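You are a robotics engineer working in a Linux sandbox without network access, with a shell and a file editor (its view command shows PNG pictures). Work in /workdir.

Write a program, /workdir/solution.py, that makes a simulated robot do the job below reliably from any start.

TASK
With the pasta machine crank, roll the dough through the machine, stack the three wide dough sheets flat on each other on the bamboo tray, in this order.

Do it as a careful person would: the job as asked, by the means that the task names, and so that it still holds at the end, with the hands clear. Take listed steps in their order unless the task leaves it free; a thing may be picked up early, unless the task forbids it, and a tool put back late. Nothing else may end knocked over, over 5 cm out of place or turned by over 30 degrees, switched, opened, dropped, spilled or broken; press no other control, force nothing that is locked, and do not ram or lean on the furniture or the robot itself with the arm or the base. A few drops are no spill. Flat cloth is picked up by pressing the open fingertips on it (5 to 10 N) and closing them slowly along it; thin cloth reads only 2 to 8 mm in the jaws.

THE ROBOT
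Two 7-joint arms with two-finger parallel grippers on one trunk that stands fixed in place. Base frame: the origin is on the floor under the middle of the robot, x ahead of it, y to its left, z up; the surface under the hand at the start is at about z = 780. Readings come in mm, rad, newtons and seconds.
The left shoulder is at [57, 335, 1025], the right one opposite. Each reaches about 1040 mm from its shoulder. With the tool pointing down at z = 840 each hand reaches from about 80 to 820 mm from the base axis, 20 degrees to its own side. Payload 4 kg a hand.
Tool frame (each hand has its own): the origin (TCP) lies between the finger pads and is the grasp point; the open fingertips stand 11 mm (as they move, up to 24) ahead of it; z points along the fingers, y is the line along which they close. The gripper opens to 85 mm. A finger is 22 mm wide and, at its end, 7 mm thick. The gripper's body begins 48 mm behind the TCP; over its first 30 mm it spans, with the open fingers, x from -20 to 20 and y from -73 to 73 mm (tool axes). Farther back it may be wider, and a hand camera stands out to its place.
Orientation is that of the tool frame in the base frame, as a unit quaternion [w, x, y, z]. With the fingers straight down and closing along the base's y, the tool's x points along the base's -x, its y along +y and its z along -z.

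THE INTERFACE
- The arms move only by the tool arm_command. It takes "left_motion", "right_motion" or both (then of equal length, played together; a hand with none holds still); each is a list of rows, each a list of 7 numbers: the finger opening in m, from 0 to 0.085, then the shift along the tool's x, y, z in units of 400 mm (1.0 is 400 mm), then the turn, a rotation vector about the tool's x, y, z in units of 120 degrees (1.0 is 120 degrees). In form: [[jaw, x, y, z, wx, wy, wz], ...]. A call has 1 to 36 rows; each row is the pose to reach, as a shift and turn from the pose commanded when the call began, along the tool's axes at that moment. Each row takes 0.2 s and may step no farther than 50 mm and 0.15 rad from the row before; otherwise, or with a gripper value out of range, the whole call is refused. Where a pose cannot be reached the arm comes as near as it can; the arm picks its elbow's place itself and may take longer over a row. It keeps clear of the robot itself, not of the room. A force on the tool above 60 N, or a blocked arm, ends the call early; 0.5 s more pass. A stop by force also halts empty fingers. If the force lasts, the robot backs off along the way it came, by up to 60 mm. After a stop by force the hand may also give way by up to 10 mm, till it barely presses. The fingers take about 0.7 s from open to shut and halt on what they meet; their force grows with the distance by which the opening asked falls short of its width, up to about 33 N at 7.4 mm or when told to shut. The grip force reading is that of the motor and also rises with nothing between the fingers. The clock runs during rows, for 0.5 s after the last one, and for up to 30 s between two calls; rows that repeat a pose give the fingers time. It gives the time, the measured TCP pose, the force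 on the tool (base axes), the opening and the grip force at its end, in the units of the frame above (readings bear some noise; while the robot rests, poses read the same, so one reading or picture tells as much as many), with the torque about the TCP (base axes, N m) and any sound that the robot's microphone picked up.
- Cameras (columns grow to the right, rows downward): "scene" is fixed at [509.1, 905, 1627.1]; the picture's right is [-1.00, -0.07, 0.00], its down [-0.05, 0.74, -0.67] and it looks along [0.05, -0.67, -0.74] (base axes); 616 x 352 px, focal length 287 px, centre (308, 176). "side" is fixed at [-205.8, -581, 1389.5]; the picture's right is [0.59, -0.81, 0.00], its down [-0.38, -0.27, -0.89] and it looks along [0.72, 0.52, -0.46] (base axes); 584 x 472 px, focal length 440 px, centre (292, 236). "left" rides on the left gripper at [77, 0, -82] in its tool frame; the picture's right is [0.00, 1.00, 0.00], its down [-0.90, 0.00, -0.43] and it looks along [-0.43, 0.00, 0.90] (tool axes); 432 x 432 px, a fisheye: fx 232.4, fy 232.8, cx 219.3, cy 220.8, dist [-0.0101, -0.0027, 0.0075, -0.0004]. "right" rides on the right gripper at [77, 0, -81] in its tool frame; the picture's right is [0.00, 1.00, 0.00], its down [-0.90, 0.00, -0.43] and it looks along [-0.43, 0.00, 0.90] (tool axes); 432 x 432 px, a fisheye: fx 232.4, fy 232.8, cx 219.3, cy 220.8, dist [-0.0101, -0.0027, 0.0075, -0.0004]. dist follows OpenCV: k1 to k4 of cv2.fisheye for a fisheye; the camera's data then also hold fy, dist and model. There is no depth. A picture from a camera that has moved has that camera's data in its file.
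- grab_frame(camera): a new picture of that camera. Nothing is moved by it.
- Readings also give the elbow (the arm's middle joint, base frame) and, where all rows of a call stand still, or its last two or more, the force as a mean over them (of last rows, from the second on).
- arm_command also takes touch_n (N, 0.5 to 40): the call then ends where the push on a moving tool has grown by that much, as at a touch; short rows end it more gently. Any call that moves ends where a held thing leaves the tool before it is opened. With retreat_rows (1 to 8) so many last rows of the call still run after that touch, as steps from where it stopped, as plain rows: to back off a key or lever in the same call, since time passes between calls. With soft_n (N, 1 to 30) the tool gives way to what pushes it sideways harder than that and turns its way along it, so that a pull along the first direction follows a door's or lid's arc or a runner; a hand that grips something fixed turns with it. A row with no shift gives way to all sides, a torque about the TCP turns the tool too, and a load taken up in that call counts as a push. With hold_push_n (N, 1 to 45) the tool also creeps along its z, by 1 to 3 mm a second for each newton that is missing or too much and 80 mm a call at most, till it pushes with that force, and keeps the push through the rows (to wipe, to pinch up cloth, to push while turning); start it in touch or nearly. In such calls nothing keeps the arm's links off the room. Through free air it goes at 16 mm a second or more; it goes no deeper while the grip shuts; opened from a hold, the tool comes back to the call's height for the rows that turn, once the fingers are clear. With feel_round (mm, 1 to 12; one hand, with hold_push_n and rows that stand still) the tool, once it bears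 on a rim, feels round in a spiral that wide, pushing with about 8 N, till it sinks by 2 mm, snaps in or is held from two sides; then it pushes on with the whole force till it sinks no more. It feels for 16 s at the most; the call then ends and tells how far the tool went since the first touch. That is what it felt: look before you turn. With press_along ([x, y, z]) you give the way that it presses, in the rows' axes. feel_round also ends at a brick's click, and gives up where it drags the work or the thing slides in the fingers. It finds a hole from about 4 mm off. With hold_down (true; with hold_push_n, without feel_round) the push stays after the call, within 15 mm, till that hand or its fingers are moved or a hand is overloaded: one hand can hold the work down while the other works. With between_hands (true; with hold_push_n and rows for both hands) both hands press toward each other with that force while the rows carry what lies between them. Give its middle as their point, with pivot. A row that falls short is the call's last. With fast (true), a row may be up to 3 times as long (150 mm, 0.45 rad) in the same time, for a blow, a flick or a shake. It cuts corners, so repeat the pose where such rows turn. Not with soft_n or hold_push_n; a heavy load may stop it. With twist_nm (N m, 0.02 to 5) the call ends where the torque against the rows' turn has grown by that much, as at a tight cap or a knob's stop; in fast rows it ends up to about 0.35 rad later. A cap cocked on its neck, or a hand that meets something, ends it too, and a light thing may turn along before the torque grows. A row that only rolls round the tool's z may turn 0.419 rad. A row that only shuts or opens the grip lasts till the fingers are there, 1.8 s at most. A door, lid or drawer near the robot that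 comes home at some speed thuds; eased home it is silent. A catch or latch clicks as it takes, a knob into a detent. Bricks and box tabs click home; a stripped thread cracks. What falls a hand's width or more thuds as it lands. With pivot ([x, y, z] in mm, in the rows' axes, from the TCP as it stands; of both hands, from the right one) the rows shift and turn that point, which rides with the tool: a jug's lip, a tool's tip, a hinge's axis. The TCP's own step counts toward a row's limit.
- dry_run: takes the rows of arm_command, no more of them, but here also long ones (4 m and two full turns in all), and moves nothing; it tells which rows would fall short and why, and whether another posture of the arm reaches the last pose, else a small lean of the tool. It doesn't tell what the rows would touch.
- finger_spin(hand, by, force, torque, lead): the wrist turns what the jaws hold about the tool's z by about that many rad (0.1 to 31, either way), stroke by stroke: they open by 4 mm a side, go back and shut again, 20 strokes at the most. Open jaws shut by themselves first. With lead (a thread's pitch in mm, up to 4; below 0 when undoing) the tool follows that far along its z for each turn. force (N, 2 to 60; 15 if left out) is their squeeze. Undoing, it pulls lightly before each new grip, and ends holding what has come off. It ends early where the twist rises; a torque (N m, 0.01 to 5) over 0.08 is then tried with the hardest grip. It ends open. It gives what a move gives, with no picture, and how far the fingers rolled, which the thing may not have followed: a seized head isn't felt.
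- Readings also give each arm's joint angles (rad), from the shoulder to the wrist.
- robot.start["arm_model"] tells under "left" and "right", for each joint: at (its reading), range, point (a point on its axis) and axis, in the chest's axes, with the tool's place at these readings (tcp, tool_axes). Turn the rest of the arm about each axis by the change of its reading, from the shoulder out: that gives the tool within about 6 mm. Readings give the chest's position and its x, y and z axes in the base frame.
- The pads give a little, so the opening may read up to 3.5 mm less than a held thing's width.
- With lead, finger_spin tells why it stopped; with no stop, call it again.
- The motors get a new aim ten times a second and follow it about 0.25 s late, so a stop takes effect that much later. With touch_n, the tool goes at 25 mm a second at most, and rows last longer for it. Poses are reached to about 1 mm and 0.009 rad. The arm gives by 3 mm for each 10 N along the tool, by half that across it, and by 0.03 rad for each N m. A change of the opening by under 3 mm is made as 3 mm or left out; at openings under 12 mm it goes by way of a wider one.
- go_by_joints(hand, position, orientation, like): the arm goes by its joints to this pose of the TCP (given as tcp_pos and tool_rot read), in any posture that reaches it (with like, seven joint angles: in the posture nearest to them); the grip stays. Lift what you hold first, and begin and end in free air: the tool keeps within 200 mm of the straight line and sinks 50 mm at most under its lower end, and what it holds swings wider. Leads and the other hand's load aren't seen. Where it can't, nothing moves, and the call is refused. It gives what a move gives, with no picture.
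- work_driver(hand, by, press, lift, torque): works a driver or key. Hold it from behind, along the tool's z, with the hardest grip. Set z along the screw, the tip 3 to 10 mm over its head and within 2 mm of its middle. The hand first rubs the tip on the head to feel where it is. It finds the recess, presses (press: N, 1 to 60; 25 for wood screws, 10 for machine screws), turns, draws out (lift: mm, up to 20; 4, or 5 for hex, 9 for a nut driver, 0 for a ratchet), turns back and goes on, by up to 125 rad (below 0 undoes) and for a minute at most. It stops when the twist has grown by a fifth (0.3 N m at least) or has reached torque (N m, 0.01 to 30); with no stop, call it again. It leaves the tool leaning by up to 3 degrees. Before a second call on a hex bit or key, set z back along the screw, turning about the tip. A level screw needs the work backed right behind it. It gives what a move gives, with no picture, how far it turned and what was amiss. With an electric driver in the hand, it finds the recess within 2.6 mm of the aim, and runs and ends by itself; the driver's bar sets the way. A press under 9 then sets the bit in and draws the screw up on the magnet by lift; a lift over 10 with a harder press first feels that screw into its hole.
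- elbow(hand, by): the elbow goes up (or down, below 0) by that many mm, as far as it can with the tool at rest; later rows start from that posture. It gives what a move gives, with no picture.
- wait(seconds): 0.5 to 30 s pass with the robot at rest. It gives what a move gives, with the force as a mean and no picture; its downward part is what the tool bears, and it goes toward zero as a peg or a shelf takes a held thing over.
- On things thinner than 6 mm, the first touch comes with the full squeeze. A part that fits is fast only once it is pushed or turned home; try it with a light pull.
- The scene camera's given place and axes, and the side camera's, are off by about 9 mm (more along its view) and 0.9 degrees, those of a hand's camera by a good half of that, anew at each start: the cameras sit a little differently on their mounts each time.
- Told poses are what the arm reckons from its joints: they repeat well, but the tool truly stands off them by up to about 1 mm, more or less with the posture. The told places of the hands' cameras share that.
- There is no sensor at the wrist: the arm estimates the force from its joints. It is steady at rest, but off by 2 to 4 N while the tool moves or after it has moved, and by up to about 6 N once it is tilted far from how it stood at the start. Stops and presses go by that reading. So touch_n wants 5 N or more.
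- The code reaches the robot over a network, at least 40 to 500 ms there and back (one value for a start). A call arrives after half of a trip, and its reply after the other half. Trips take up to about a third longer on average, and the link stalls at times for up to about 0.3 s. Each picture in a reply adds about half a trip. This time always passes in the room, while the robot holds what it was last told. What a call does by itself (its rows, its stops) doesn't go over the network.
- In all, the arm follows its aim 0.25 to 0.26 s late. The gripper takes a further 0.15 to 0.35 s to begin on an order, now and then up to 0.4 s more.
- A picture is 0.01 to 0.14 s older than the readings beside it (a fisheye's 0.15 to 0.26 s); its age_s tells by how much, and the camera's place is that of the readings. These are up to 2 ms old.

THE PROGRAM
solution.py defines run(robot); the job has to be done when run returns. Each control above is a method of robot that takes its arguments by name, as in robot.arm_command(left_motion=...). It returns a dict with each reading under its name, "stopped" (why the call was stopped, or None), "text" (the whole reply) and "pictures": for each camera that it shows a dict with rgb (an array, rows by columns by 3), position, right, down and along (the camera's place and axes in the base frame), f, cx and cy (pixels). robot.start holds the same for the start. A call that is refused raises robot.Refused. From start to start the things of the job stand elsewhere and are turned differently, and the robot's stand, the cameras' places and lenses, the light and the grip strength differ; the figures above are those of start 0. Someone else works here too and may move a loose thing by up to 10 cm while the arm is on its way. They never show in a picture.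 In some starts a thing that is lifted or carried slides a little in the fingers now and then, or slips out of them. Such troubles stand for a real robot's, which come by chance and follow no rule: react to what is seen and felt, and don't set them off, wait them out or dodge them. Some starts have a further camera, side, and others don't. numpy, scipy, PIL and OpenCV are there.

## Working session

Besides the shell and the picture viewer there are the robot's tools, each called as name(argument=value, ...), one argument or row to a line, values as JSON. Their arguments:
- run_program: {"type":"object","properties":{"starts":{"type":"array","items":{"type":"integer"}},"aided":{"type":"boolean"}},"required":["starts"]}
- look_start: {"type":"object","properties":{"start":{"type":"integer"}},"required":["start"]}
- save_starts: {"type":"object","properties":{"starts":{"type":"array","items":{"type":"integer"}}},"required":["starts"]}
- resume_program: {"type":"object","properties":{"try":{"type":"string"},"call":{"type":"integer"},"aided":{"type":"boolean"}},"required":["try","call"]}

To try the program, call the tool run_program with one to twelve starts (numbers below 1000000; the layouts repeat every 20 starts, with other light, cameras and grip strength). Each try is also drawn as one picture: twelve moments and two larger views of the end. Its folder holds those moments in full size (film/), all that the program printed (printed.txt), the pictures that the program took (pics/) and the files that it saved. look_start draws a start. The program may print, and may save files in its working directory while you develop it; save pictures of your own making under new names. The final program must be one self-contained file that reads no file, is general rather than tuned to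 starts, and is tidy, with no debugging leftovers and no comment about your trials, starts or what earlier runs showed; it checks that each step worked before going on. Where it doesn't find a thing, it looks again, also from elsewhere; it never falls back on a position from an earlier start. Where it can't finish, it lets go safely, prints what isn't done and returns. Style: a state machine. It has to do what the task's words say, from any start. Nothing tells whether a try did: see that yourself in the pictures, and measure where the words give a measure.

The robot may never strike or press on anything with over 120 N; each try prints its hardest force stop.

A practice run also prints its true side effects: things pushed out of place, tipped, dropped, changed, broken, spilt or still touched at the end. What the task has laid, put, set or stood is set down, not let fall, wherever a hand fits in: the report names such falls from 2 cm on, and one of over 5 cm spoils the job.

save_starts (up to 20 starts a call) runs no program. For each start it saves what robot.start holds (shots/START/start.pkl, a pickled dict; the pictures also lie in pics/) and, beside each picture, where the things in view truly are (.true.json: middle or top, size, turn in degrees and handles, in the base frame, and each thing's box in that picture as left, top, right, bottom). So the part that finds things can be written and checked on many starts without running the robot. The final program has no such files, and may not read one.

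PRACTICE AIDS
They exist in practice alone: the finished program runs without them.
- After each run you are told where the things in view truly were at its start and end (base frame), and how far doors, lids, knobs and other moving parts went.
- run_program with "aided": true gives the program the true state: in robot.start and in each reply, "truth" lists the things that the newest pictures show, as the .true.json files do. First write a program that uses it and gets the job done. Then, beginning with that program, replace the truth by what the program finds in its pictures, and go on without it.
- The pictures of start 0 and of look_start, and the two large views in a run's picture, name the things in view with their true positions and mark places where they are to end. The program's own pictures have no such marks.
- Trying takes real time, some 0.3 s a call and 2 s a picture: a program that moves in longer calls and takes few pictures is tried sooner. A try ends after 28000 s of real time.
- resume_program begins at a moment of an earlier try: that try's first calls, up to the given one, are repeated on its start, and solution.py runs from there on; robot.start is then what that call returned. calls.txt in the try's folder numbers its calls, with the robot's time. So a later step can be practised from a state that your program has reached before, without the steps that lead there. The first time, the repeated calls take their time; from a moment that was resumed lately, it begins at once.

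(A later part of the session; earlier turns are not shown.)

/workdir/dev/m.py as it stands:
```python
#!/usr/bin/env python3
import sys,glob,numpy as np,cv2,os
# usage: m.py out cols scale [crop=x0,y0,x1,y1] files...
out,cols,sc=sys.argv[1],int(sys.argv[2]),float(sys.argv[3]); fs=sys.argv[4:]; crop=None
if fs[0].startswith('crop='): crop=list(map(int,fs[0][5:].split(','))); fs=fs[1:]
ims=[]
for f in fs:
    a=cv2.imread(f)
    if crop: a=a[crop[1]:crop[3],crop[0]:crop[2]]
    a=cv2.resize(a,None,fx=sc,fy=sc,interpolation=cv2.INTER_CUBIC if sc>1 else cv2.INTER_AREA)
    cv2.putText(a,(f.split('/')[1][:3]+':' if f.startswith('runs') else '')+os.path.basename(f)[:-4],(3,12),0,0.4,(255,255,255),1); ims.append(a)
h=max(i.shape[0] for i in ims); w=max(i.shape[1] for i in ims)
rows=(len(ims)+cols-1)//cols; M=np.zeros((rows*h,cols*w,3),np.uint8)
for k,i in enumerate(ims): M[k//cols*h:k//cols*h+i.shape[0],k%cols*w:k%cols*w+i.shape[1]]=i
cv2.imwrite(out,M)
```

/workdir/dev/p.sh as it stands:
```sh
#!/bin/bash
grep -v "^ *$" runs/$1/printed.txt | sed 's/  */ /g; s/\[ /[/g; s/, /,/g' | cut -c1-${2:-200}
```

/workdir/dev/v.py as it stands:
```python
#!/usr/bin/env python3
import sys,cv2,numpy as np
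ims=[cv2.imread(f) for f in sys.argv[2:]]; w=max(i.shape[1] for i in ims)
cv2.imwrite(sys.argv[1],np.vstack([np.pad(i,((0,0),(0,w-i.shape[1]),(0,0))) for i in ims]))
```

run_program(
  starts=[2,16,18,5,1,4,6,11],
  aided=true,
)

```text
start 2: the program ran to its end; ended at 128 s after 38 calls; force stops 0; side effects: none; picture: runs/016_start2/film.png
truly, at the start (base frame, mm): pasta machine crank middle [503.0, -495.0, 871.0], turned to -0.0 degrees (shut 0.0, open 360.0); flattened dough piece middle [532.0, -547.0, 901.0]; dough sheet middle [804.0, -276.0, 782.0]; dough sheet middle [740.0, -286.0, 782.0]; dough sheet middle [676.0, -285.0, 782.0]; bamboo tray middle [645.0, 463.0, 796.0], turned -94.0 degrees; purple spatula middle [522.0, -296.0, 784.0], turned -151.0 degrees; dough lump middle [616.0, 74.0, 827.0]; floury dough bowl middle [608.0, 58.0, 827.0], turned -90.0 degrees; plain roller middle [566.0, -548.0, 880.0], turned to -0.0 degrees (shut 0.0, open 360.0); thickness dial middle [668.0, -536.0, 880.0], turned to 45.0 degrees (shut 0.0, open 270.0); left wide noodle roller middle [563.0, -600.0, 887.0], turned to 0.0 degrees (shut 0.0, open 360.0); right wide noodle roller middle [562.0, -617.0, 887.0], turned to 0.0 degrees (shut 0.0, open 360.0); left fine noodle roller middle [561.0, -635.0, 887.0], turned to 0.0 degrees (shut 0.0, open 360.0); right fine noodle roller middle [560.0, -652.0, 887.0], turned to 0.0 degrees (shut 0.0, open 360.0); dough ball middle [797.0, 105.0, 797.0]
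truly, at the end (base frame, mm): pasta machine crank middle [503.0, -495.0, 871.0], turned to -0.0 degrees (shut 0.0, open 360.0); flattened dough piece middle [532.0, -547.0, 901.0]; dough sheet middle [524.0, 399.0, 801.0]; dough sheet middle [527.0, 401.0, 798.0]; dough sheet middle [527.0, 402.0, 793.0]; bamboo tray middle [645.0, 463.0, 796.0], turned -94.0 degrees; purple spatula middle [522.0, -296.0, 784.0], turned -151.0 degrees; thickness dial middle [668.0, -536.0, 880.0], turned to 45.0 degrees (shut 0.0, open 270.0); plain roller middle [566.0, -548.0, 880.0], turned to -0.0 degrees (shut 0.0, open 360.0); baking powder lid middle [750.0, -585.0, 884.0], turned 100.0 degrees; steel mixing bowl middle [600.0, 925.0, 842.0], turned -90.0 degrees; left wide noodle roller middle [563.0, -600.0, 887.0], turned to 0.0 degrees (shut 0.0, open 360.0); pepper packet middle [813.0, -526.0, 820.0]; baking powder tub middle [750.0, -585.0, 835.0], turned 100.0 degrees; right wide noodle roller middle [562.0, -617.0, 887.0], turned to 0.0 degrees (shut 0.0, open 360.0); left fine noodle roller middle [561.0, -635.0, 887.0], turned to 0.0 degrees (shut 0.0, open 360.0)
truly, parts that move: pasta machine crank turns from 0 (shut) to 360 (open) degrees: -0 at the start, -0 to -0 on the way, -0 at the end; plain roller turns from 0 (shut) to 360 (open) degrees: -0 at the start, -0 to -0 on the way, -0 at the end; thickness dial turns from 0 (shut) to 270 (open) degrees: 45 at the start, 45 to 45 on the way, 45 at the end; left wide noodle roller turns from 0 (shut) to 360 (open) degrees: 0 at the start, 0 to 0 on the way, 0 at the end; right wide noodle roller turns from 0 (shut) to 360 (open) degrees: 0 at the start, 0 to 0 on the way, 0 at the end; left fine noodle roller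 turns from 0 (shut) to 360 (open) degrees: 0 at the start, 0 to 0 on the way, 0 at the end; right fine noodle roller turns from 0 (shut) to 360 (open) degrees: 0 at the start, 0 to 0 on the way, 0 at the end

start 16: the program ran to its end; ended at 91 s after 24 calls; force stops 0; side effects: dough sheet is still touched; picture: runs/016_start16/film.png
truly, at the start (base frame, mm): pasta machine crank middle [503.0, -495.0, 871.0], turned to -0.0 degrees (shut 0.0, open 360.0); flattened dough piece middle [532.0, -547.0, 901.0]; dough sheet middle [804.0, -276.0, 782.0]; dough sheet middle [740.0, -286.0, 782.0]; dough sheet middle [676.0, -285.0, 782.0]; bamboo tray middle [662.0, 468.0, 796.0], turned -88.0 degrees; purple spatula middle [522.0, -296.0, 784.0], turned -151.0 degrees; dough lump middle [616.0, 74.0, 827.0]; floury dough bowl middle [608.0, 58.0, 827.0], turned -90.0 degrees; plain roller middle [566.0, -548.0, 880.0], turned to -0.0 degrees (shut 0.0, open 360.0); thickness dial middle [668.0, -536.0, 880.0], turned to 45.0 degrees (shut 0.0, open 270.0); left wide noodle roller middle [563.0, -600.0, 887.0], turned to 0.0 degrees (shut 0.0, open 360.0); right wide noodle roller middle [562.0, -617.0, 887.0], turned to 0.0 degrees (shut 0.0, open 360.0); left fine noodle roller middle [561.0, -635.0, 887.0], turned to 0.0 degrees (shut 0.0, open 360.0); right fine noodle roller middle [560.0, -652.0, 887.0], turned to 0.0 degrees (shut 0.0, open 360.0)
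truly, at the end (base frame, mm): pasta machine crank middle [503.0, -495.0, 871.0], turned to -0.0 degrees (shut 0.0, open 360.0); flattened dough piece middle [532.0, -547.0, 901.0]; dough sheet middle [804.0, -276.0, 782.0]; dough sheet middle [550.0, 386.0, 822.0]; dough sheet middle [553.0, 398.0, 792.0]; bamboo tray middle [662.0, 468.0, 796.0], turned -88.0 degrees; dough lump middle [616.0, 74.0, 827.0]; bowl of dusting flour middle [320.0, 960.0, 814.0], turned -90.0 degrees; floury dough bowl middle [608.0, 58.0, 827.0], turned -90.0 degrees; rested dough strip middle [793.0, 331.0, 791.0], its own corners [[710.0, 347.0, 791.0], [710.0, 318.0, 791.0], [876.0, 316.0, 790.0], [875.0, 345.0, 791.0]], 100% lying open; rested dough strip middle [786.0, 407.0, 791.0], its own corners [[697.0, 419.0, 790.0], [699.0, 388.0, 790.0], [876.0, 396.0, 791.0], [874.0, 427.0, 791.0]], 100% lying open; steel mixing bowl middle [600.0, 925.0, 842.0], turned -90.0 degrees; rested dough strip middle [803.0, 369.0, 791.0], its own corners [[728.0, 381.0, 790.0], [729.0, 355.0, 790.0], [878.0, 358.0, 790.0], [876.0, 384.0, 790.0]], 100% lying open; rested dough strip middle [796.0, 445.0, 791.0], its own corners [[717.0, 458.0, 790.0], [718.0, 432.0, 791.0], [875.0, 433.0, 791.0], [875.0, 460.0, 791.0]], 100% lying open; rolling pin middle [710.0, 735.0, 808.0], turned 0.0 degrees; dough ball middle [797.0, 105.0, 797.0]
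truly, parts that move: pasta machine crank turns from 0 (shut) to 360 (open) degrees: -0 at the start, -0 to -0 on the way, -0 at the end; plain roller turns from 0 (shut) to 360 (open) degrees: -0 at the start, -0 to -0 on the way, -0 at the end; thickness dial turns from 0 (shut) to 270 (open) degrees: 45 at the start, 45 to 45 on the way, 45 at the end; left wide noodle roller turns from 0 (shut) to 360 (open) degrees: 0 at the start, 0 to 0 on the way, 0 at the end; right wide noodle roller turns from 0 (shut) to 360 (open) degrees: 0 at the start, 0 to 0 on the way, 0 at the end; left fine noodle roller turns from 0 (shut) to 360 (open) degrees: 0 at the start, 0 to 0 on the way, 0 at the end; right fine noodle roller turns from 0 (shut) to 360 (open) degrees: 0 at the start, 0 to 0 on the way, 0 at the end

start 18: the program ran to its end; ended at 148 s after 47 calls; force stops 0; side effects: none; picture: runs/016_start18/film.png
truly, at the start (base frame, mm): pasta machine crank middle [503.0, -595.0, 871.0], turned to -0.0 degrees (shut 0.0, open 360.0); flattened dough piece middle [532.0, -647.0, 901.0]; dough sheet middle [804.0, -376.0, 782.0]; dough sheet middle [740.0, -385.0, 782.0]; dough sheet middle [676.0, -385.0, 782.0]; bamboo tray middle [680.0, 353.0, 796.0], turned -87.0 degrees; dough lump middle [616.0, -26.0, 827.0]; floury dough bowl middle [608.0, -42.0, 827.0], turned -90.0 degrees; purple spatula middle [522.0, -396.0, 784.0], turned -151.0 degrees; plain roller middle [566.0, -648.0, 880.0], turned to -0.0 degrees (shut 0.0, open 360.0); left wide noodle roller middle [563.0, -699.0, 887.0], turned to 0.0 degrees (shut 0.0, open 360.0); thickness dial middle [668.0, -636.0, 880.0], turned to 45.0 degrees (shut 0.0, open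 270.0); right wide noodle roller middle [562.0, -716.0, 887.0], turned to 0.0 degrees (shut 0.0, open 360.0); dough ball middle [797.0, 5.0, 797.0]; left fine noodle roller middle [561.0, -735.0, 887.0], turned to 0.0 degrees (shut 0.0, open 360.0); right fine noodle roller middle [560.0, -752.0, 887.0], turned to 0.0 degrees (shut 0.0, open 360.0)
truly, at the end (base frame, mm): pasta machine crank middle [503.0, -595.0, 871.0], turned to -0.0 degrees (shut 0.0, open 360.0); flattened dough piece middle [532.0, -647.0, 901.0]; dough sheet middle [571.0, 265.0, 801.0]; dough sheet middle [579.0, 268.0, 797.0]; dough sheet middle [581.0, 288.0, 793.0]; bamboo tray middle [680.0, 353.0, 796.0], turned -87.0 degrees; purple spatula middle [522.0, -396.0, 784.0], turned -151.0 degrees; bowl of dusting flour middle [320.0, 860.0, 814.0], turned -90.0 degrees; thickness dial middle [668.0, -636.0, 880.0], turned to 45.0 degrees (shut 0.0, open 270.0); steel mixing bowl middle [600.0, 825.0, 842.0], turned -90.0 degrees; plain roller middle [566.0, -648.0, 880.0], turned to -0.0 degrees (shut 0.0, open 360.0); baking powder lid middle [750.0, -685.0, 884.0], turned 100.0 degrees; left wide noodle roller middle [563.0, -699.0, 887.0], turned to 0.0 degrees (shut 0.0, open 360.0); pepper packet middle [813.0, -626.0, 820.0]; baking powder tub middle [750.0, -685.0, 835.0], turned 100.0 degrees; right wide noodle roller middle [562.0, -716.0, 887.0], turned to 0.0 degrees (shut 0.0, open 360.0)
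truly, parts that move: pasta machine crank turns from 0 (shut) to 360 (open) degrees: -0 at the start, -0 to -0 on the way, -0 at the end; plain roller turns from 0 (shut) to 360 (open) degrees: -0 at the start, -0 to -0 on the way, -0 at the end; left wide noodle roller turns from 0 (shut) to 360 (open) degrees: 0 at the start, 0 to 0 on the way, 0 at the end; thickness dial turns from 0 (shut) to 270 (open) degrees: 45 at the start, 45 to 45 on the way, 45 at the end; right wide noodle roller turns from 0 (shut) to 360 (open) degrees: 0 at the start, 0 to 0 on the way, 0 at the end; left fine noodle roller turns from 0 (shut) to 360 (open) degrees: 0 at the start, 0 to 0 on the way, 0 at the end; right fine noodle roller turns from 0 (shut) to 360 (open) degrees: 0 at the start, 0 to 0 on the way, 0 at the end; kitchen scale tare button slides from 0 (shut) to 2 (open) mm: -0 at the start, -0 to -0 on the way, -0 at the end

start 5: the program ran to its end; ended at 144 s after 44 calls; force stops 0; side effects: dough sheet is still touched; picture: runs/016_start5/film.png
truly, at the start (base frame, mm): pasta machine crank middle [503.0, -595.0, 871.0], turned to -0.0 degrees (shut 0.0, open 360.0); flattened dough piece middle [532.0, -647.0, 901.0]; dough sheet middle [804.0, -376.0, 782.0]; dough sheet middle [740.0, -386.0, 782.0]; dough sheet middle [676.0, -385.0, 782.0]; bamboo tray middle [678.0, 338.0, 796.0], turned -87.0 degrees; plain roller middle [566.0, -648.0, 880.0], turned to -0.0 degrees (shut 0.0, open 360.0); purple spatula middle [522.0, -396.0, 784.0], turned -151.0 degrees; left wide noodle roller middle [563.0, -700.0, 887.0], turned to 0.0 degrees (shut 0.0, open 360.0); thickness dial middle [668.0, -636.0, 880.0], turned to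 45.0 degrees (shut 0.0, open 270.0); right wide noodle roller middle [562.0, -717.0, 887.0], turned to 0.0 degrees (shut 0.0, open 360.0); left fine noodle roller middle [561.0, -735.0, 887.0], turned to 0.0 degrees (shut 0.0, open 360.0); dough lump middle [616.0, -26.0, 827.0]; floury dough bowl middle [608.0, -42.0, 827.0], turned -90.0 degrees; right fine noodle roller middle [560.0, -752.0, 887.0], turned to 0.0 degrees (shut 0.0, open 360.0); baking powder lid middle [750.0, -685.0, 884.0], turned 100.0 degrees
truly, at the end (base frame, mm): pasta machine crank middle [503.0, -595.0, 871.0], turned to -0.0 degrees (shut 0.0, open 360.0); flattened dough piece middle [532.0, -647.0, 901.0]; dough sheet middle [569.0, 256.0, 825.0]; dough sheet middle [574.0, 254.0, 797.0]; dough sheet middle [568.0, 262.0, 792.0]; bamboo tray middle [678.0, 338.0, 796.0], turned -87.0 degrees; bowl of dusting flour middle [320.0, 860.0, 814.0], turned -90.0 degrees; dough lump middle [616.0, -26.0, 827.0]; floury dough bowl middle [608.0, -42.0, 827.0], turned -90.0 degrees; steel mixing bowl middle [600.0, 825.0, 842.0], turned -90.0 degrees; rested dough strip middle [812.0, 204.0, 791.0], its own corners [[728.0, 218.0, 791.0], [729.0, 189.0, 791.0], [895.0, 191.0, 790.0], [894.0, 220.0, 791.0]], 100% lying open; rested dough strip middle [804.0, 280.0, 791.0], its own corners [[714.0, 289.0, 790.0], [717.0, 259.0, 790.0], [893.0, 271.0, 791.0], [890.0, 302.0, 791.0]], 100% lying open; rested dough strip middle [821.0, 242.0, 791.0], its own corners [[745.0, 252.0, 790.0], [747.0, 226.0, 790.0], [896.0, 233.0, 790.0], [894.0, 259.0, 790.0]], 100% lying open; rested dough strip middle [813.0, 318.0, 791.0], its own corners [[733.0, 330.0, 790.0], [734.0, 303.0, 791.0], [892.0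, 307.0, 791.0], [891.0, 334.0, 791.0]], 100% lying open; dough ball middle [797.0, 5.0, 797.0]; rolling pin middle [710.0, 635.0, 808.0], turned 0.0 degrees
truly, parts that move: pasta machine crank turns from 0 (shut) to 360 (open) degrees: -0 at the start, -0 to -0 on the way, -0 at the end; plain roller turns from 0 (shut) to 360 (open) degrees: -0 at the start, -0 to -0 on the way, -0 at the end; left wide noodle roller turns from 0 (shut) to 360 (open) degrees: 0 at the start, 0 to 0 on the way, 0 at the end; thickness dial turns from 0 (shut) to 270 (open) degrees: 45 at the start, 45 to 45 on the way, 45 at the end; right wide noodle roller turns from 0 (shut) to 360 (open) degrees: 0 at the start, 0 to 0 on the way, 0 at the end; left fine noodle roller turns from 0 (shut) to 360 (open) degrees: 0 at the start, 0 to 0 on the way, 0 at the end; right fine noodle roller turns from 0 (shut) to 360 (open) degrees: 0 at the start, 0 to 0 on the way, 0 at the end

start 1: the program ran to its end; ended at 101 s after 31 calls; force stops 0; side effects: none; picture: runs/016_start1/film.png
truly, at the start (base frame, mm): pasta machine crank middle [503.0, -495.0, 871.0], turned to -0.0 degrees (shut 0.0, open 360.0); flattened dough piece middle [532.0, -547.0, 901.0]; dough sheet middle [804.0, -276.0, 782.0]; dough sheet middle [740.0, -286.0, 782.0]; dough sheet middle [676.0, -285.0, 782.0]; bamboo tray middle [636.0, 440.0, 796.0], turned -83.0 degrees; dough lump middle [616.0, 74.0, 827.0]; floury dough bowl middle [608.0, 58.0, 827.0], turned -90.0 degrees; purple spatula middle [522.0, -296.0, 784.0], turned -151.0 degrees; dough ball middle [797.0, 105.0, 797.0]; plain roller middle [566.0, -548.0, 880.0], turned to -0.0 degrees (shut 0.0, open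 360.0); dough ball middle [811.0, 57.0, 797.0]
truly, at the end (base frame, mm): pasta machine crank middle [503.0, -495.0, 871.0], turned to -0.0 degrees (shut 0.0, open 360.0); flattened dough piece middle [532.0, -547.0, 901.0]; dough sheet middle [534.0, 342.0, 798.0]; dough sheet middle [556.0, 352.0, 793.0]; dough sheet middle [675.0, -278.0, 783.0]; bamboo tray middle [636.0, 440.0, 796.0], turned -83.0 degrees; purple spatula middle [522.0, -296.0, 784.0], turned -151.0 degrees; thickness dial middle [668.0, -536.0, 880.0], turned to 45.0 degrees (shut 0.0, open 270.0); plain roller middle [566.0, -548.0, 880.0], turned to -0.0 degrees (shut 0.0, open 360.0); baking powder lid middle [750.0, -585.0, 884.0], turned 100.0 degrees; steel mixing bowl middle [600.0, 925.0, 842.0], turned -90.0 degrees; pepper packet middle [813.0, -526.0, 820.0]; baking powder tub middle [750.0, -585.0, 835.0], turned 100.0 degrees; right wide noodle roller middle [562.0, -617.0, 887.0], turned to 0.0 degrees (shut 0.0, open 360.0); left fine noodle roller middle [561.0, -635.0, 887.0], turned to 0.0 degrees (shut 0.0, open 360.0); dough ball middle [864.0, -93.0, 795.0]
truly, parts that move: pasta machine crank turns from 0 (shut) to 360 (open) degrees: -0 at the start, -0 to -0 on the way, -0 at the end; plain roller turns from 0 (shut) to 360 (open) degrees: -0 at the start, -0 to -0 on the way, -0 at the end; thickness dial turns from 0 (shut) to 270 (open) degrees: 45 at the start, 45 to 45 on the way, 45 at the end; right wide noodle roller turns from 0 (shut) to 360 (open) degrees: 0 at the start, 0 to 0 on the way, 0 at the end; right fine noodle roller turns from 0 (shut) to 360 (open) degrees: 0 at the start, 0 to 0 on the way, 0 at the end; left fine noodle roller turns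 from 0 (shut) to 360 (open) degrees: 0 at the start, 0 to 0 on the way, 0 at the end

start 4: the program ran to its end; ended at 135 s after 47 calls; force stops 0; side effects: none; picture: runs/016_start4/film.png
truly, at the start (base frame, mm): pasta machine crank middle [503.0, -495.0, 871.0], turned to -0.0 degrees (shut 0.0, open 360.0); flattened dough piece middle [532.0, -547.0, 901.0]; dough sheet middle [804.0, -276.0, 782.0]; dough sheet middle [740.0, -286.0, 782.0]; dough sheet middle [676.0, -285.0, 782.0]; bamboo tray middle [722.0, 445.0, 796.0], turned -85.0 degrees; purple spatula middle [522.0, -296.0, 784.0], turned -151.0 degrees; plain roller middle [566.0, -548.0, 880.0], turned to -0.0 degrees (shut 0.0, open 360.0); dough lump middle [616.0, 74.0, 827.0]; floury dough bowl middle [608.0, 58.0, 827.0], turned -90.0 degrees; thickness dial middle [668.0, -536.0, 880.0], turned to 45.0 degrees (shut 0.0, open 270.0); left wide noodle roller middle [563.0, -600.0, 887.0], turned to 0.0 degrees (shut 0.0, open 360.0); right wide noodle roller middle [562.0, -617.0, 887.0], turned to 0.0 degrees (shut 0.0, open 360.0); left fine noodle roller middle [561.0, -635.0, 887.0], turned to 0.0 degrees (shut 0.0, open 360.0); right fine noodle roller middle [560.0, -652.0, 887.0], turned to 0.0 degrees (shut 0.0, open 360.0)
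truly, at the end (base frame, mm): pasta machine crank middle [503.0, -495.0, 871.0], turned to -0.0 degrees (shut 0.0, open 360.0); flattened dough piece middle [532.0, -547.0, 901.0]; dough sheet middle [621.0, 359.0, 800.0]; dough sheet middle [638.0, 354.0, 796.0]; dough sheet middle [629.0, 372.0, 793.0]; bamboo tray middle [721.0, 445.0, 796.0], turned -85.0 degrees; purple spatula middle [522.0, -296.0, 784.0], turned -151.0 degrees; thickness dial middle [668.0, -536.0, 880.0], turned to 45.0 degrees (shut 0.0, open 270.0); plain roller middle [566.0, -548.0, 880.0], turned to -0.0 degrees (shut 0.0, open 360.0); bowl of dusting flour middle [320.0, 960.0, 814.0], turned -90.0 degrees; baking powder lid middle [750.0, -585.0, 884.0], turned 100.0 degrees; steel mixing bowl middle [600.0, 925.0, 842.0], turned -90.0 degrees; pepper packet middle [813.0, -526.0, 820.0]; baking powder tub middle [750.0, -585.0, 835.0], turned 100.0 degrees; right wide noodle roller middle [562.0, -617.0, 887.0], turned to 0.0 degrees (shut 0.0, open 360.0); left fine noodle roller middle [561.0, -635.0, 887.0], turned to 0.0 degrees (shut 0.0, open 360.0)
truly, parts that move: pasta machine crank turns from 0 (shut) to 360 (open) degrees: -0 at the start, -0 to -0 on the way, -0 at the end; plain roller turns from 0 (shut) to 360 (open) degrees: -0 at the start, -0 to -0 on the way, -0 at the end; thickness dial turns from 0 (shut) to 270 (open) degrees: 45 at the start, 45 to 45 on the way, 45 at the end; left wide noodle roller turns from 0 (shut) to 360 (open) degrees: 0 at the start, 0 to 0 on the way, 0 at the end; right wide noodle roller turns from 0 (shut) to 360 (open) degrees: 0 at the start, 0 to 0 on the way, 0 at the end; left fine noodle roller turns from 0 (shut) to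 360 (open) degrees: 0 at the start, 0 to 0 on the way, 0 at the end; right fine noodle roller turns from 0 (shut) to 360 (open) degrees: 0 at the start, 0 to 0 on the way, 0 at the end

start 6: the program ran to its end; ended at 104 s after 31 calls; force stops 0; side effects: none; picture: runs/016_start6/film.png
truly, at the start (base frame, mm): pasta machine crank middle [503.0, -495.0, 871.0], turned to -0.0 degrees (shut 0.0, open 360.0); flattened dough piece middle [532.0, -547.0, 901.0]; dough sheet middle [804.0, -276.0, 782.0]; dough sheet middle [740.0, -286.0, 782.0]; dough sheet middle [676.0, -285.0, 782.0]; bamboo tray middle [599.0, 461.0, 796.0], turned -89.0 degrees; dough lump middle [616.0, 74.0, 827.0]; floury dough bowl middle [608.0, 58.0, 827.0], turned -90.0 degrees; purple spatula middle [522.0, -296.0, 784.0], turned -151.0 degrees; rested dough strip middle [727.0, 322.0, 791.0], its own corners [[644.0, 339.0, 791.0], [644.0, 310.0, 791.0], [810.0, 305.0, 790.0], [810.0, 334.0, 791.0]], 100% lying open; plain roller middle [566.0, -548.0, 880.0], turned to -0.0 degrees (shut 0.0, open 360.0); rested dough strip middle [738.0, 360.0, 791.0], its own corners [[663.0, 372.0, 790.0], [664.0, 347.0, 790.0], [812.0, 348.0, 790.0], [812.0, 373.0, 790.0]], 100% lying open; dough ball middle [797.0, 105.0, 797.0]; rested dough strip middle [722.0, 398.0, 791.0], its own corners [[633.0, 411.0, 790.0], [634.0, 380.0, 791.0], [811.0, 385.0, 791.0], [810.0, 416.0, 791.0]], 100% lying open; thickness dial middle [668.0, -536.0, 880.0], turned to 45.0 degrees (shut 0.0, open 270.0); dough ball middle [811.0, 57.0, 797.0]
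truly, at the end (base frame, mm): pasta machine crank middle [503.0, -495.0, 871.0], turned to -0.0 degrees (shut 0.0, open 360.0); flattened dough piece middle [532.0, -547.0, 901.0]; dough sheet middle [492.0, 383.0, 798.0]; dough sheet middle [499.0, 385.0, 793.0]; dough sheet middle [674.0, -277.0, 783.0]; bamboo tray middle [599.0, 461.0, 796.0], turned -89.0 degrees; purple spatula middle [522.0, -296.0, 784.0], turned -151.0 degrees; thickness dial middle [668.0, -536.0, 880.0], turned to 45.0 degrees (shut 0.0, open 270.0); plain roller middle [566.0, -548.0, 880.0], turned to -0.0 degrees (shut 0.0, open 360.0); baking powder lid middle [750.0, -585.0, 884.0], turned 100.0 degrees; steel mixing bowl middle [600.0, 925.0, 842.0], turned -90.0 degrees; pepper packet middle [813.0, -526.0, 820.0]; baking powder tub middle [750.0, -585.0, 835.0], turned 100.0 degrees; right wide noodle roller middle [562.0, -617.0, 887.0], turned to 0.0 degrees (shut 0.0, open 360.0); left fine noodle roller middle [561.0, -635.0, 887.0], turned to 0.0 degrees (shut 0.0, open 360.0); dough ball middle [864.0, -93.0, 795.0]
truly, parts that move: pasta machine crank turns from 0 (shut) to 360 (open) degrees: -0 at the start, -0 to -0 on the way, -0 at the end; plain roller turns from 0 (shut) to 360 (open) degrees: -0 at the start, -0 to -0 on the way, -0 at the end; thickness dial turns from 0 (shut) to 270 (open) degrees: 45 at the start, 45 to 45 on the way, 45 at the end; left wide noodle roller turns from 0 (shut) to 360 (open) degrees: 0 at the start, 0 to 0 on the way, 0 at the end; right wide noodle roller turns from 0 (shut) to 360 (open) degrees: 0 at the start, 0 to 0 on the way, 0 at the end; left fine noodle roller turns from 0 (shut) to 360 (open) degrees: 0 at the start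, 0 to 0 on the way, 0 at the end; right fine noodle roller turns from 0 (shut) to 360 (open) degrees: 0 at the start, 0 to 0 on the way, 0 at the end

start 11: the program ran to its end; ended at 90 s after 24 calls; force stops 0; side effects: dough sheet is still touched; picture: runs/016_start11/film.png
truly, at the start (base frame, mm): pasta machine crank middle [503.0, -495.0, 871.0], turned to -0.0 degrees (shut 0.0, open 360.0); flattened dough piece middle [532.0, -547.0, 901.0]; dough sheet middle [804.0, -276.0, 782.0]; dough sheet middle [740.0, -285.0, 782.0]; dough sheet middle [676.0, -285.0, 782.0]; bamboo tray middle [712.0, 429.0, 796.0], turned -86.0 degrees; dough lump middle [616.0, 74.0, 827.0]; floury dough bowl middle [608.0, 58.0, 827.0], turned -90.0 degrees; purple spatula middle [522.0, -296.0, 784.0], turned -151.0 degrees; plain roller middle [566.0, -548.0, 880.0], turned to -0.0 degrees (shut 0.0, open 360.0)
truly, at the end (base frame, mm): pasta machine crank middle [503.0, -495.0, 871.0], turned to -0.0 degrees (shut 0.0, open 360.0); flattened dough piece middle [532.0, -547.0, 901.0]; dough sheet middle [804.0, -276.0, 782.0]; dough sheet middle [615.0, 356.0, 825.0]; dough sheet middle [616.0, 359.0, 793.0]; bamboo tray middle [712.0, 429.0, 796.0], turned -86.0 degrees; dough lump middle [616.0, 74.0, 827.0]; floury dough bowl middle [608.0, 58.0, 827.0], turned -90.0 degrees; bowl of dusting flour middle [320.0, 960.0, 814.0], turned -90.0 degrees; rested dough strip middle [846.0, 296.0, 791.0], its own corners [[763.0, 309.0, 791.0], [764.0, 280.0, 791.0], [930.0, 284.0, 790.0], [929.0, 313.0, 791.0]], 100% lying open; rested dough strip middle [838.0, 372.0, 791.0], its own corners [[748.0, 381.0, 790.0], [751.0, 350.0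, 790.0], [927.0, 364.0, 791.0], [924.0, 395.0, 791.0]], 100% lying open; steel mixing bowl middle [600.0, 925.0, 842.0], turned -90.0 degrees; dough ball middle [797.0, 105.0, 797.0]; rested dough strip middle [855.0, 335.0, 791.0], its own corners [[780.0, 344.0, 790.0], [782.0, 318.0, 790.0], [930.0, 326.0, 790.0], [928.0, 352.0, 790.0]], 100% lying open; rested dough strip middle [846.0, 410.0, 791.0], its own corners [[767.0, 421.0, 790.0], [768.0, 394.0, 791.0], [926.0, 400.0, 791.0], [924.0, 427.0, 791.0]], 100% lying open; dough ball middle [811.0, 57.0, 797.0]
truly, parts that move: pasta machine crank turns from 0 (shut) to 360 (open) degrees: -0 at the start, -0 to -0 on the way, -0 at the end; plain roller turns from 0 (shut) to 360 (open) degrees: -0 at the start, -0 to -0 on the way, -0 at the end; thickness dial turns from 0 (shut) to 270 (open) degrees: 45 at the start, 45 to 45 on the way, 45 at the end; right wide noodle roller turns from 0 (shut) to 360 (open) degrees: 0 at the start, 0 to 0 on the way, 0 at the end; left fine noodle roller turns from 0 (shut) to 360 (open) degrees: 0 at the start, 0 to 0 on the way, 0 at the end; right fine noodle roller turns from 0 (shut) to 360 (open) degrees: 0 at the start, 0 to 0 on the way, 0 at the end
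```

```bash
cd /workdir; for s in 2 16 18 5 1 4 6 11; do echo == $s; dev/p.sh 016_start$s 330 | grep -v '^\['; done
```

```text
== 2
ramp4
pinch 4.1/0.9 h21 c42 L142 | 4.1/0.8 lift 3.6/0.9 h22 c50 L50 | carry25 4.1/1.4 h16 c73 L183 | laid 3.6/0.9 h22 c73 L191 | free 19.7/0.0 h-32 c100 L214 | 
pinch 2.9/0.8 h22 c37 L137 | 3.1/0.7 lift 3.1/1.0 h23 c45 L45 | carry26 3.1/1.2 h15 c60 L106 | laid 2.9/0.5 h23 c64 L191 | free 19.9/0.1 h-30 c90 L207 | 
pinch 4.1/1.8 h13 c39 L139 | 3.6/1.6 lift 3.6/1.1 h15 c46 L43 | carry27 3.6/1.3 h11 c55 L98 | laid 3.6/1.5 h16 c57 L164 | free 19.7/0.1 h-33 c88 L182 | 
== 16
ramp2.5
pinch 3.6/3.4 h15 c42 L142 | 3.2/3.0 lift 3.2/2.7 h17 c52 L50 | carry25 3.2/2.6 h12 c76 L161 | laid 2.9/2.4 h17 c68 L184 | free 20.2/0.1 h-37 c100 L205 | 
pinch 2.9/5.4 h19 c37 L137 | 2.5/4.9 lift 2.5/4.8 h20 c46 L43 | carry26 2.5/4.7 h14 c58 L103 | laid 2.5/4.4 h20 c64 L190 | free 20.5/0.1 h16 c74 L207 | STUCK
== 18
ease4.5
pinch 5.5/1.3 h13 c43 L142 | 5.5/1.1 3.5/0.2 3.5/0.6 3.5/0.2 lift 4.1/1.2 h18 c51 L50 | carry25 4.1/1.6 h15 c77 L162 | laid 3.5/0.3 h19 c78 L207 | free 19.7/0.2 h-39 c108 L225 | 
pinch 5.5/1.4 h12 c37 L137 | 5.5/1.2 3.5/0.5 4.1/1.4 4.1/1.2 lift 4.1/0.8 h17 c45 L43 | carry26 4.1/1.0 h11 c65 L168 | laid 4.1/0.7 h17 c62 L182 | free 20.0/0.1 h-34 c91 L198 | 
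pinch 6.1/0.5 h10 c38 L140 | 6.1/0.6 3.5/0.2 4.1/0.9 4.1/0.7 lift 4.1/1.1 h12 c47 L44 | carry27 4.1/0.6 h11 c56 L98 | laid 4.1/0.7 h14 c53 L162 | free 20.0/0.0 h-34 c83 L178 | 
== 5
stair
pinch 2.0/18.3 h16 c42 L142 | 5.6/0.0 4.8:5.6/0.0 3.6:2.8/1.7 lift 2.8/1.4 h20 c49 L49 | carry25 2.8/2.3 h17 c67 L147 | laid 2.8/1.4 h20 c64 L179 | free 20.0/0.0 h-33 c94 L199 | 
pinch 5.6/0.1 h16 c37 L138 | 5.6/0.8 4.8:4.4/0.4 3.6:4.4/0.4 2.4:2.0/5.7 lift 2.0/5.6 h21 c43 L45 | carry26 2.0/5.7 h16 c57 L159 | laid 2.0/4.8 h21 c59 L182 | free 20.0/0.1 h-33 c91 L203 | 
pinch 6.4/0.2 h10 c37 L138 | 6.4/0.1 4.8:4.8/0.6 3.6:2.8/0.1 2.4:3.2/0.4 lift 4.4/8.7 h14 c47 L84 | carry27 1.6/43.8 h20 c62 L105 | laid 3.6/5.7 h12 c67 L184 | free 20.4/0.0 h19 c77 L199 | STUCK
== 1
stair
pinch 3.9/3.0 h16 c43 L141 | 3.6/2.4 lift 6.7/0.0 h-55 c71 L126 row 7 (right hand): the held thing left the tool; | 
pinch 4.5/2.3 h15 c37 L138 | 4.5/2.2 lift 3.9/1.1 h18 c47 L44 | carry26 3.9/1.8 h12 c71 L182 | laid 3.9/1.0 h18 c73 L209 | free 19.9/0.0 h-33 c103 L228 | 
pinch 4.8/1.8 h13 c37 L138 | 4.5/1.5 lift 4.5/1.5 h15 c46 L43 | carry27 4.5/1.3 h13 c55 L115 | laid 4.5/1.4 h16 c51 L154 | free 20.4/0.1 h-33 c82 L172 | 
== 4
ease3
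pinch 8.4/1.1 h13 c43 L141 | 8.4/0.9 3.1/5.2 3.1/4.9 2.8/4.9 lift 2.8/3.5 h21 c50 L49 | carry26 2.5/3.9 h14 c70 L122 | laid 2.5/3.7 h22 c75 L200 | free 20.5/0.0 h-33 c103 L218 | 
pinch 4.3/2.0 h14 c37 L138 | 8.1/0.2 2.5/10.5 3.1/0.6 3.1/0.3 lift 3.1/0.9 h20 c45 L46 | carry27 3.1/0.9 h13 c60 L156 | laid 3.1/1.1 h19 c70 L201 | free 20.5/0.1 h-31 c97 L222 | 
pinch 3.7/1.3 h14 c38 L138 | 7.8/0.1 3.7/1.2 3.7/1.3 3.7/1.3 lift 3.7/1.4 h15 c46 L43 | carry28 3.7/1.4 h10 c55 L97 | laid 3.1/1.7 h16 c56 L166 | free 20.5/0.3 h-29 c87 L186 | 
== 6
ramp4
pinch 4.4/0.4 h17 c42 L141 | 4.4/0.1 lift 3.7/0.1 h-23 c49 L131 row 6 (right hand): the held thing left the tool; | 
pinch 2.7/1.4 h20 c37 L138 | 4.1/0.8 lift 4.1/0.5 h21 c46 L41 | carry26 4.1/1.2 h14 c71 L184 | laid 4.1/0.4 h20 c72 L208 | free 20.1/0.0 h-32 c101 L228 | 
pinch 3.7/0.5 h17 c37 L137 | 4.1/0.1 lift 4.1/0.3 h18 c47 L43 | carry27 4.1/1.0 h16 c58 L103 | laid 4.1/1.0 h19 c58 L170 | free 20.1/0.0 h-31 c87 L187 | 
== 11
ramp0
pinch 1.6/20.8 h19 c43 L143 | 1.2/19.9 lift 1.2/20.0 h21 c50 L51 | carry25 1.2/20.0 h12 c66 L142 | laid 1.2/19.7 h23 c76 L199 | free 20.0/0.1 h-29 c102 L219 | 
pinch 1.2/22.6 h18 c38 L138 | 0.8/22.9 lift 0.8/21.7 h23 c45 L47 | carry26 1.2/23.7 h12 c65 L172 | laid 1.2/24.2 h20 c75 L210 | free 17.2/0.1 h11 c86 L232 | STUCK
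```

```bash
cd /workdir && python dev/m.py /tmp/a.png 6 1.25 crop=90,70,340,280 $(ls runs/016_start{2,18,4,1,6,16,5}/pics/0*_right.png | grep -v 000_); python dev/m.py /tmp/b.png 6 0.72 $(ls runs/016_start{2,18}/pics/0*_left.png | grep -v 000_); python dev/v.py /tmp/c.png /tmp/a.png /tmp/b.png; grep -ho '"name": "rested dough strip"[^}]*' shots/6/pics/*.true.json | head -1
```

```text
"name": "rested dough strip", "centre": [727.0, 322.0, 791.0], "corners": [[810.0, 305.0, 790.0], [810.0, 334.0, 791.0], [644.0, 339.0, 791.0], [644.0, 310.0, 791.0]], "top_z": 791.0, "own_corners": [[644.0, 339.0, 791.0], [644.0, 310.0, 791.0], [810.0, 305.0, 790.0], [810.0, 334.0, 791.0]], "lies_open": 1.0, "box": [276, 248, 308, 314]
```

View /tmp/c.png

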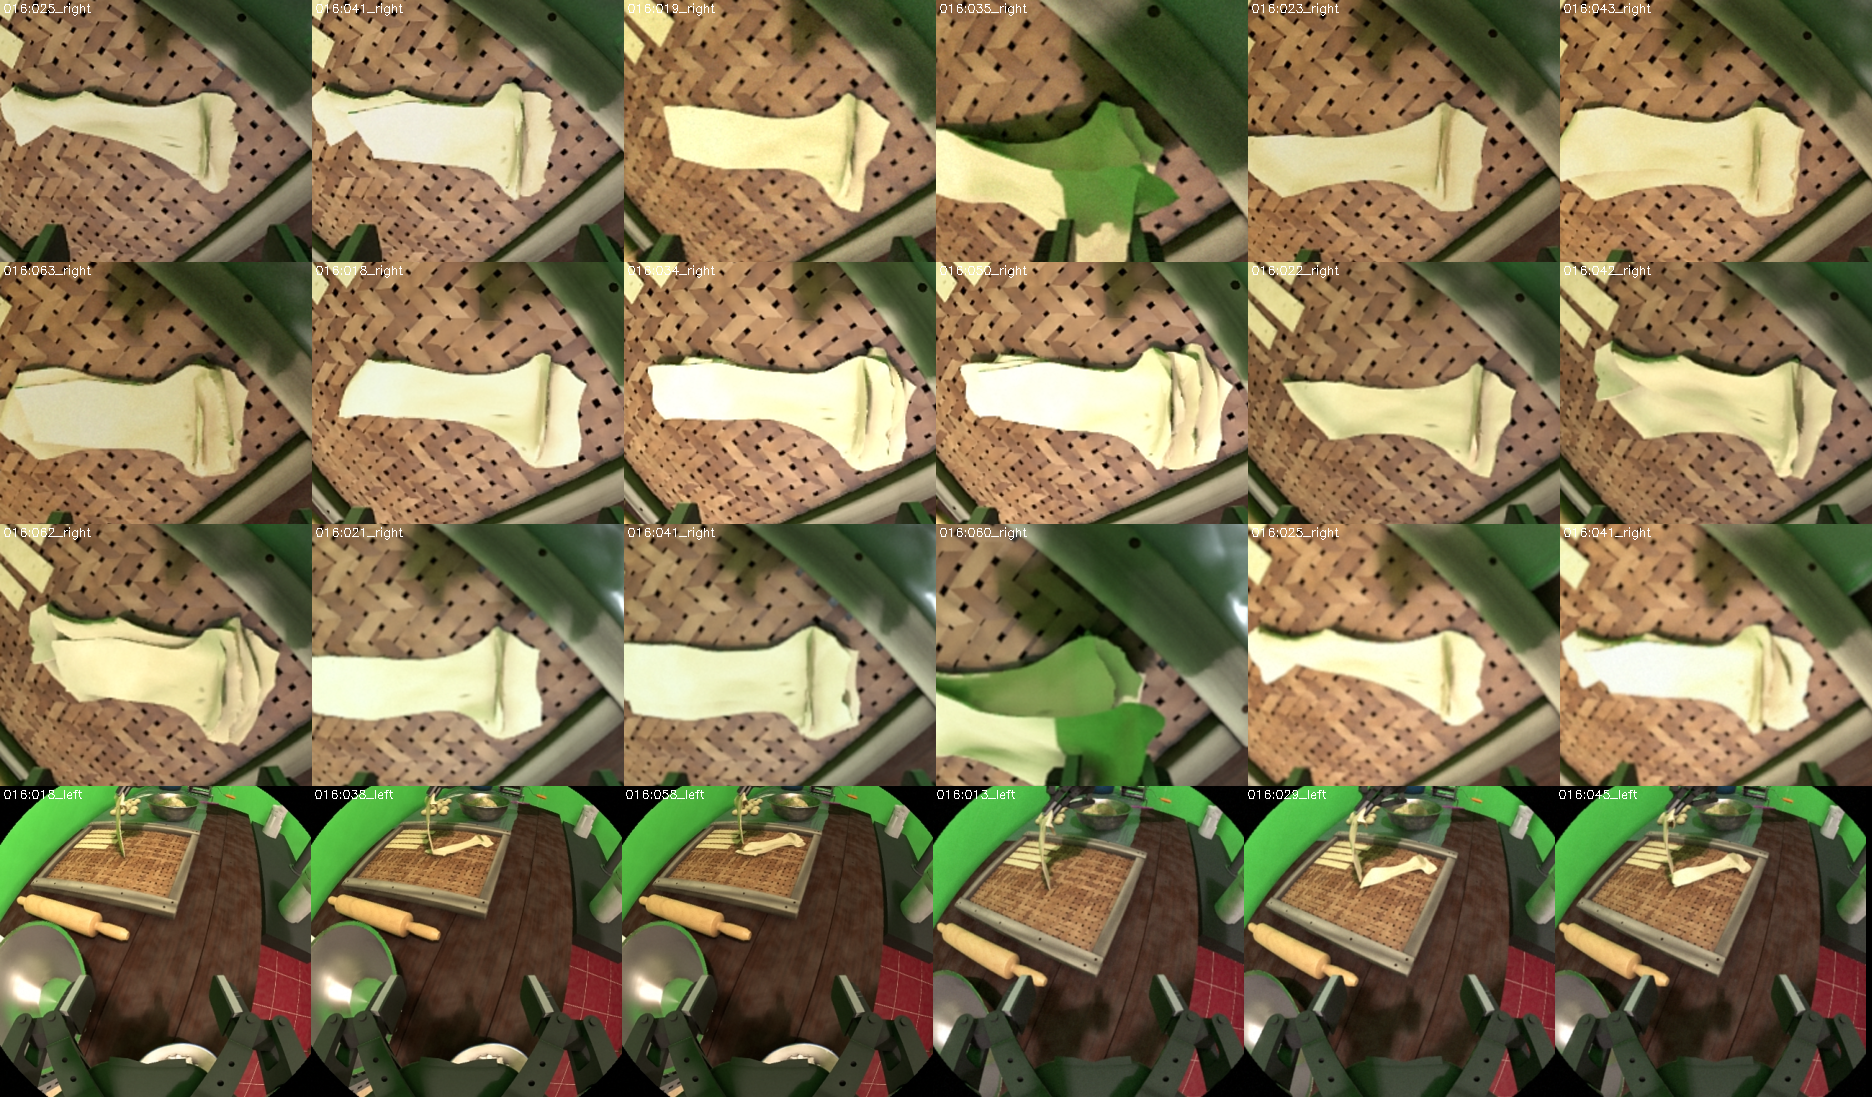

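```bash
cd /workdir
python - <<'EOF'
import json,glob,numpy as np,pickle
for s in range(20):
    t=[t for f in glob.glob(f'shots/{s}/pics/*.true.json') for t in json.load(open(f))['things'] if t['name']=='bamboo tray'][0]
    a=np.radians(t['yaw']+90); R=np.array([[np.cos(a),-np.sin(a)],[np.sin(a),np.cos(a)]]); c=np.array(t['centre'][:2])+R@[-210,-175]
    d=pickle.load(open(f'shots/{s}/start.pkl','rb'))
    print(s,t['centre'][:2],t['yaw'],c.round(),np.linalg.norm(c-[60,-330]).round(), np.round(d['right_tcp_pos']), d['chest position'][:2], 'side' in d['pictures'])
EOF
```

```text
0 [718.0, 457.0] -88.0 [514. 275.] 756.0 [ 407. -214. 1092.] [-0.1, 0.0] True
1 [636.0, 440.0] -83.0 [449. 241.] 691.0 [ 394. -238. 1131.] [-0.0, 0.0] True
2 [645.0, 463.0] -94.0 [423. 303.] 730.0 [ 488. -240. 1040.] [0.0, -0.2] True
3 [727.0, 509.0] -92.0 [511. 341.] 809.0 [ 405. -218. 1104.] [-0.1, -0.1] True
4 [722.0, 445.0] -85.0 [528. 252.] 747.0 [ 478. -259. 1040.] [-0.2, -0.0] True
5 [678.0, 338.0] -87.0 [477. 152.] 638.0 [ 496. -458. 1068.] [-0.0, 0.1] True
6 [599.0, 461.0] -89.0 [392. 282.] 697.0 [ 502. -209. 1040.] [0.1, -0.1] True
7 [678.0, 508.0] -87.0 [477. 322.] 774.0 [ 426. -172. 1080.] [0.1, 0.0] True
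8 [708.0, 492.0] -85.0 [514. 299.] 776.0 [ 410. -206. 1103.] [0.2, -0.1] True
9 [672.0, 536.0] -86.0 [475. 347.] 794.0 [ 417. -194. 1097.] [-0.2, 0.1] True
10 [733.0, 463.0] -90.0 [523. 288.] 772.0 [ 479. -257. 1082.] [-0.0, -0.1] True
11 [712.0, 429.0] -86.0 [515. 240.] 729.0 [ 423. -181. 1083.] [-0.1, -0.0] True
12 [695.0, 449.0] -97.0 [465. 301.] 750.0 [ 451. -303. 1047.] [-0.1, 0.1] True
13 [705.0, 461.0] -91.0 [492. 290.] 755.0 [ 473. -268. 1036.] [-0.0, -0.1] True
14 [684.0, 471.0] -92.0 [468. 303.] 753.0 [ 411. -206. 1102.] [0.0, 0.1] True
15 [723.0, 479.0] -90.0 [513. 304.] 779.0 [ 392. -242. 1110.] [0.2, -0.2] True
16 [662.0, 468.0] -88.0 [458. 286.] 733.0 [ 462. -286. 1087.] [-0.1, -0.1] True
17 [705.0, 456.0] -95.0 [481. 300.] 757.0 [ 383. -255. 1122.] [0.1, 0.0] True
18 [680.0, 353.0] -87.0 [479. 167.] 651.0 [ 427. -388. 1111.] [-0.1, 0.1] True
19 [712.0, 433.0] -86.0 [515. 244.] 732.0 [ 471. -272. 1058.] [-0.1, 0.0] True
```

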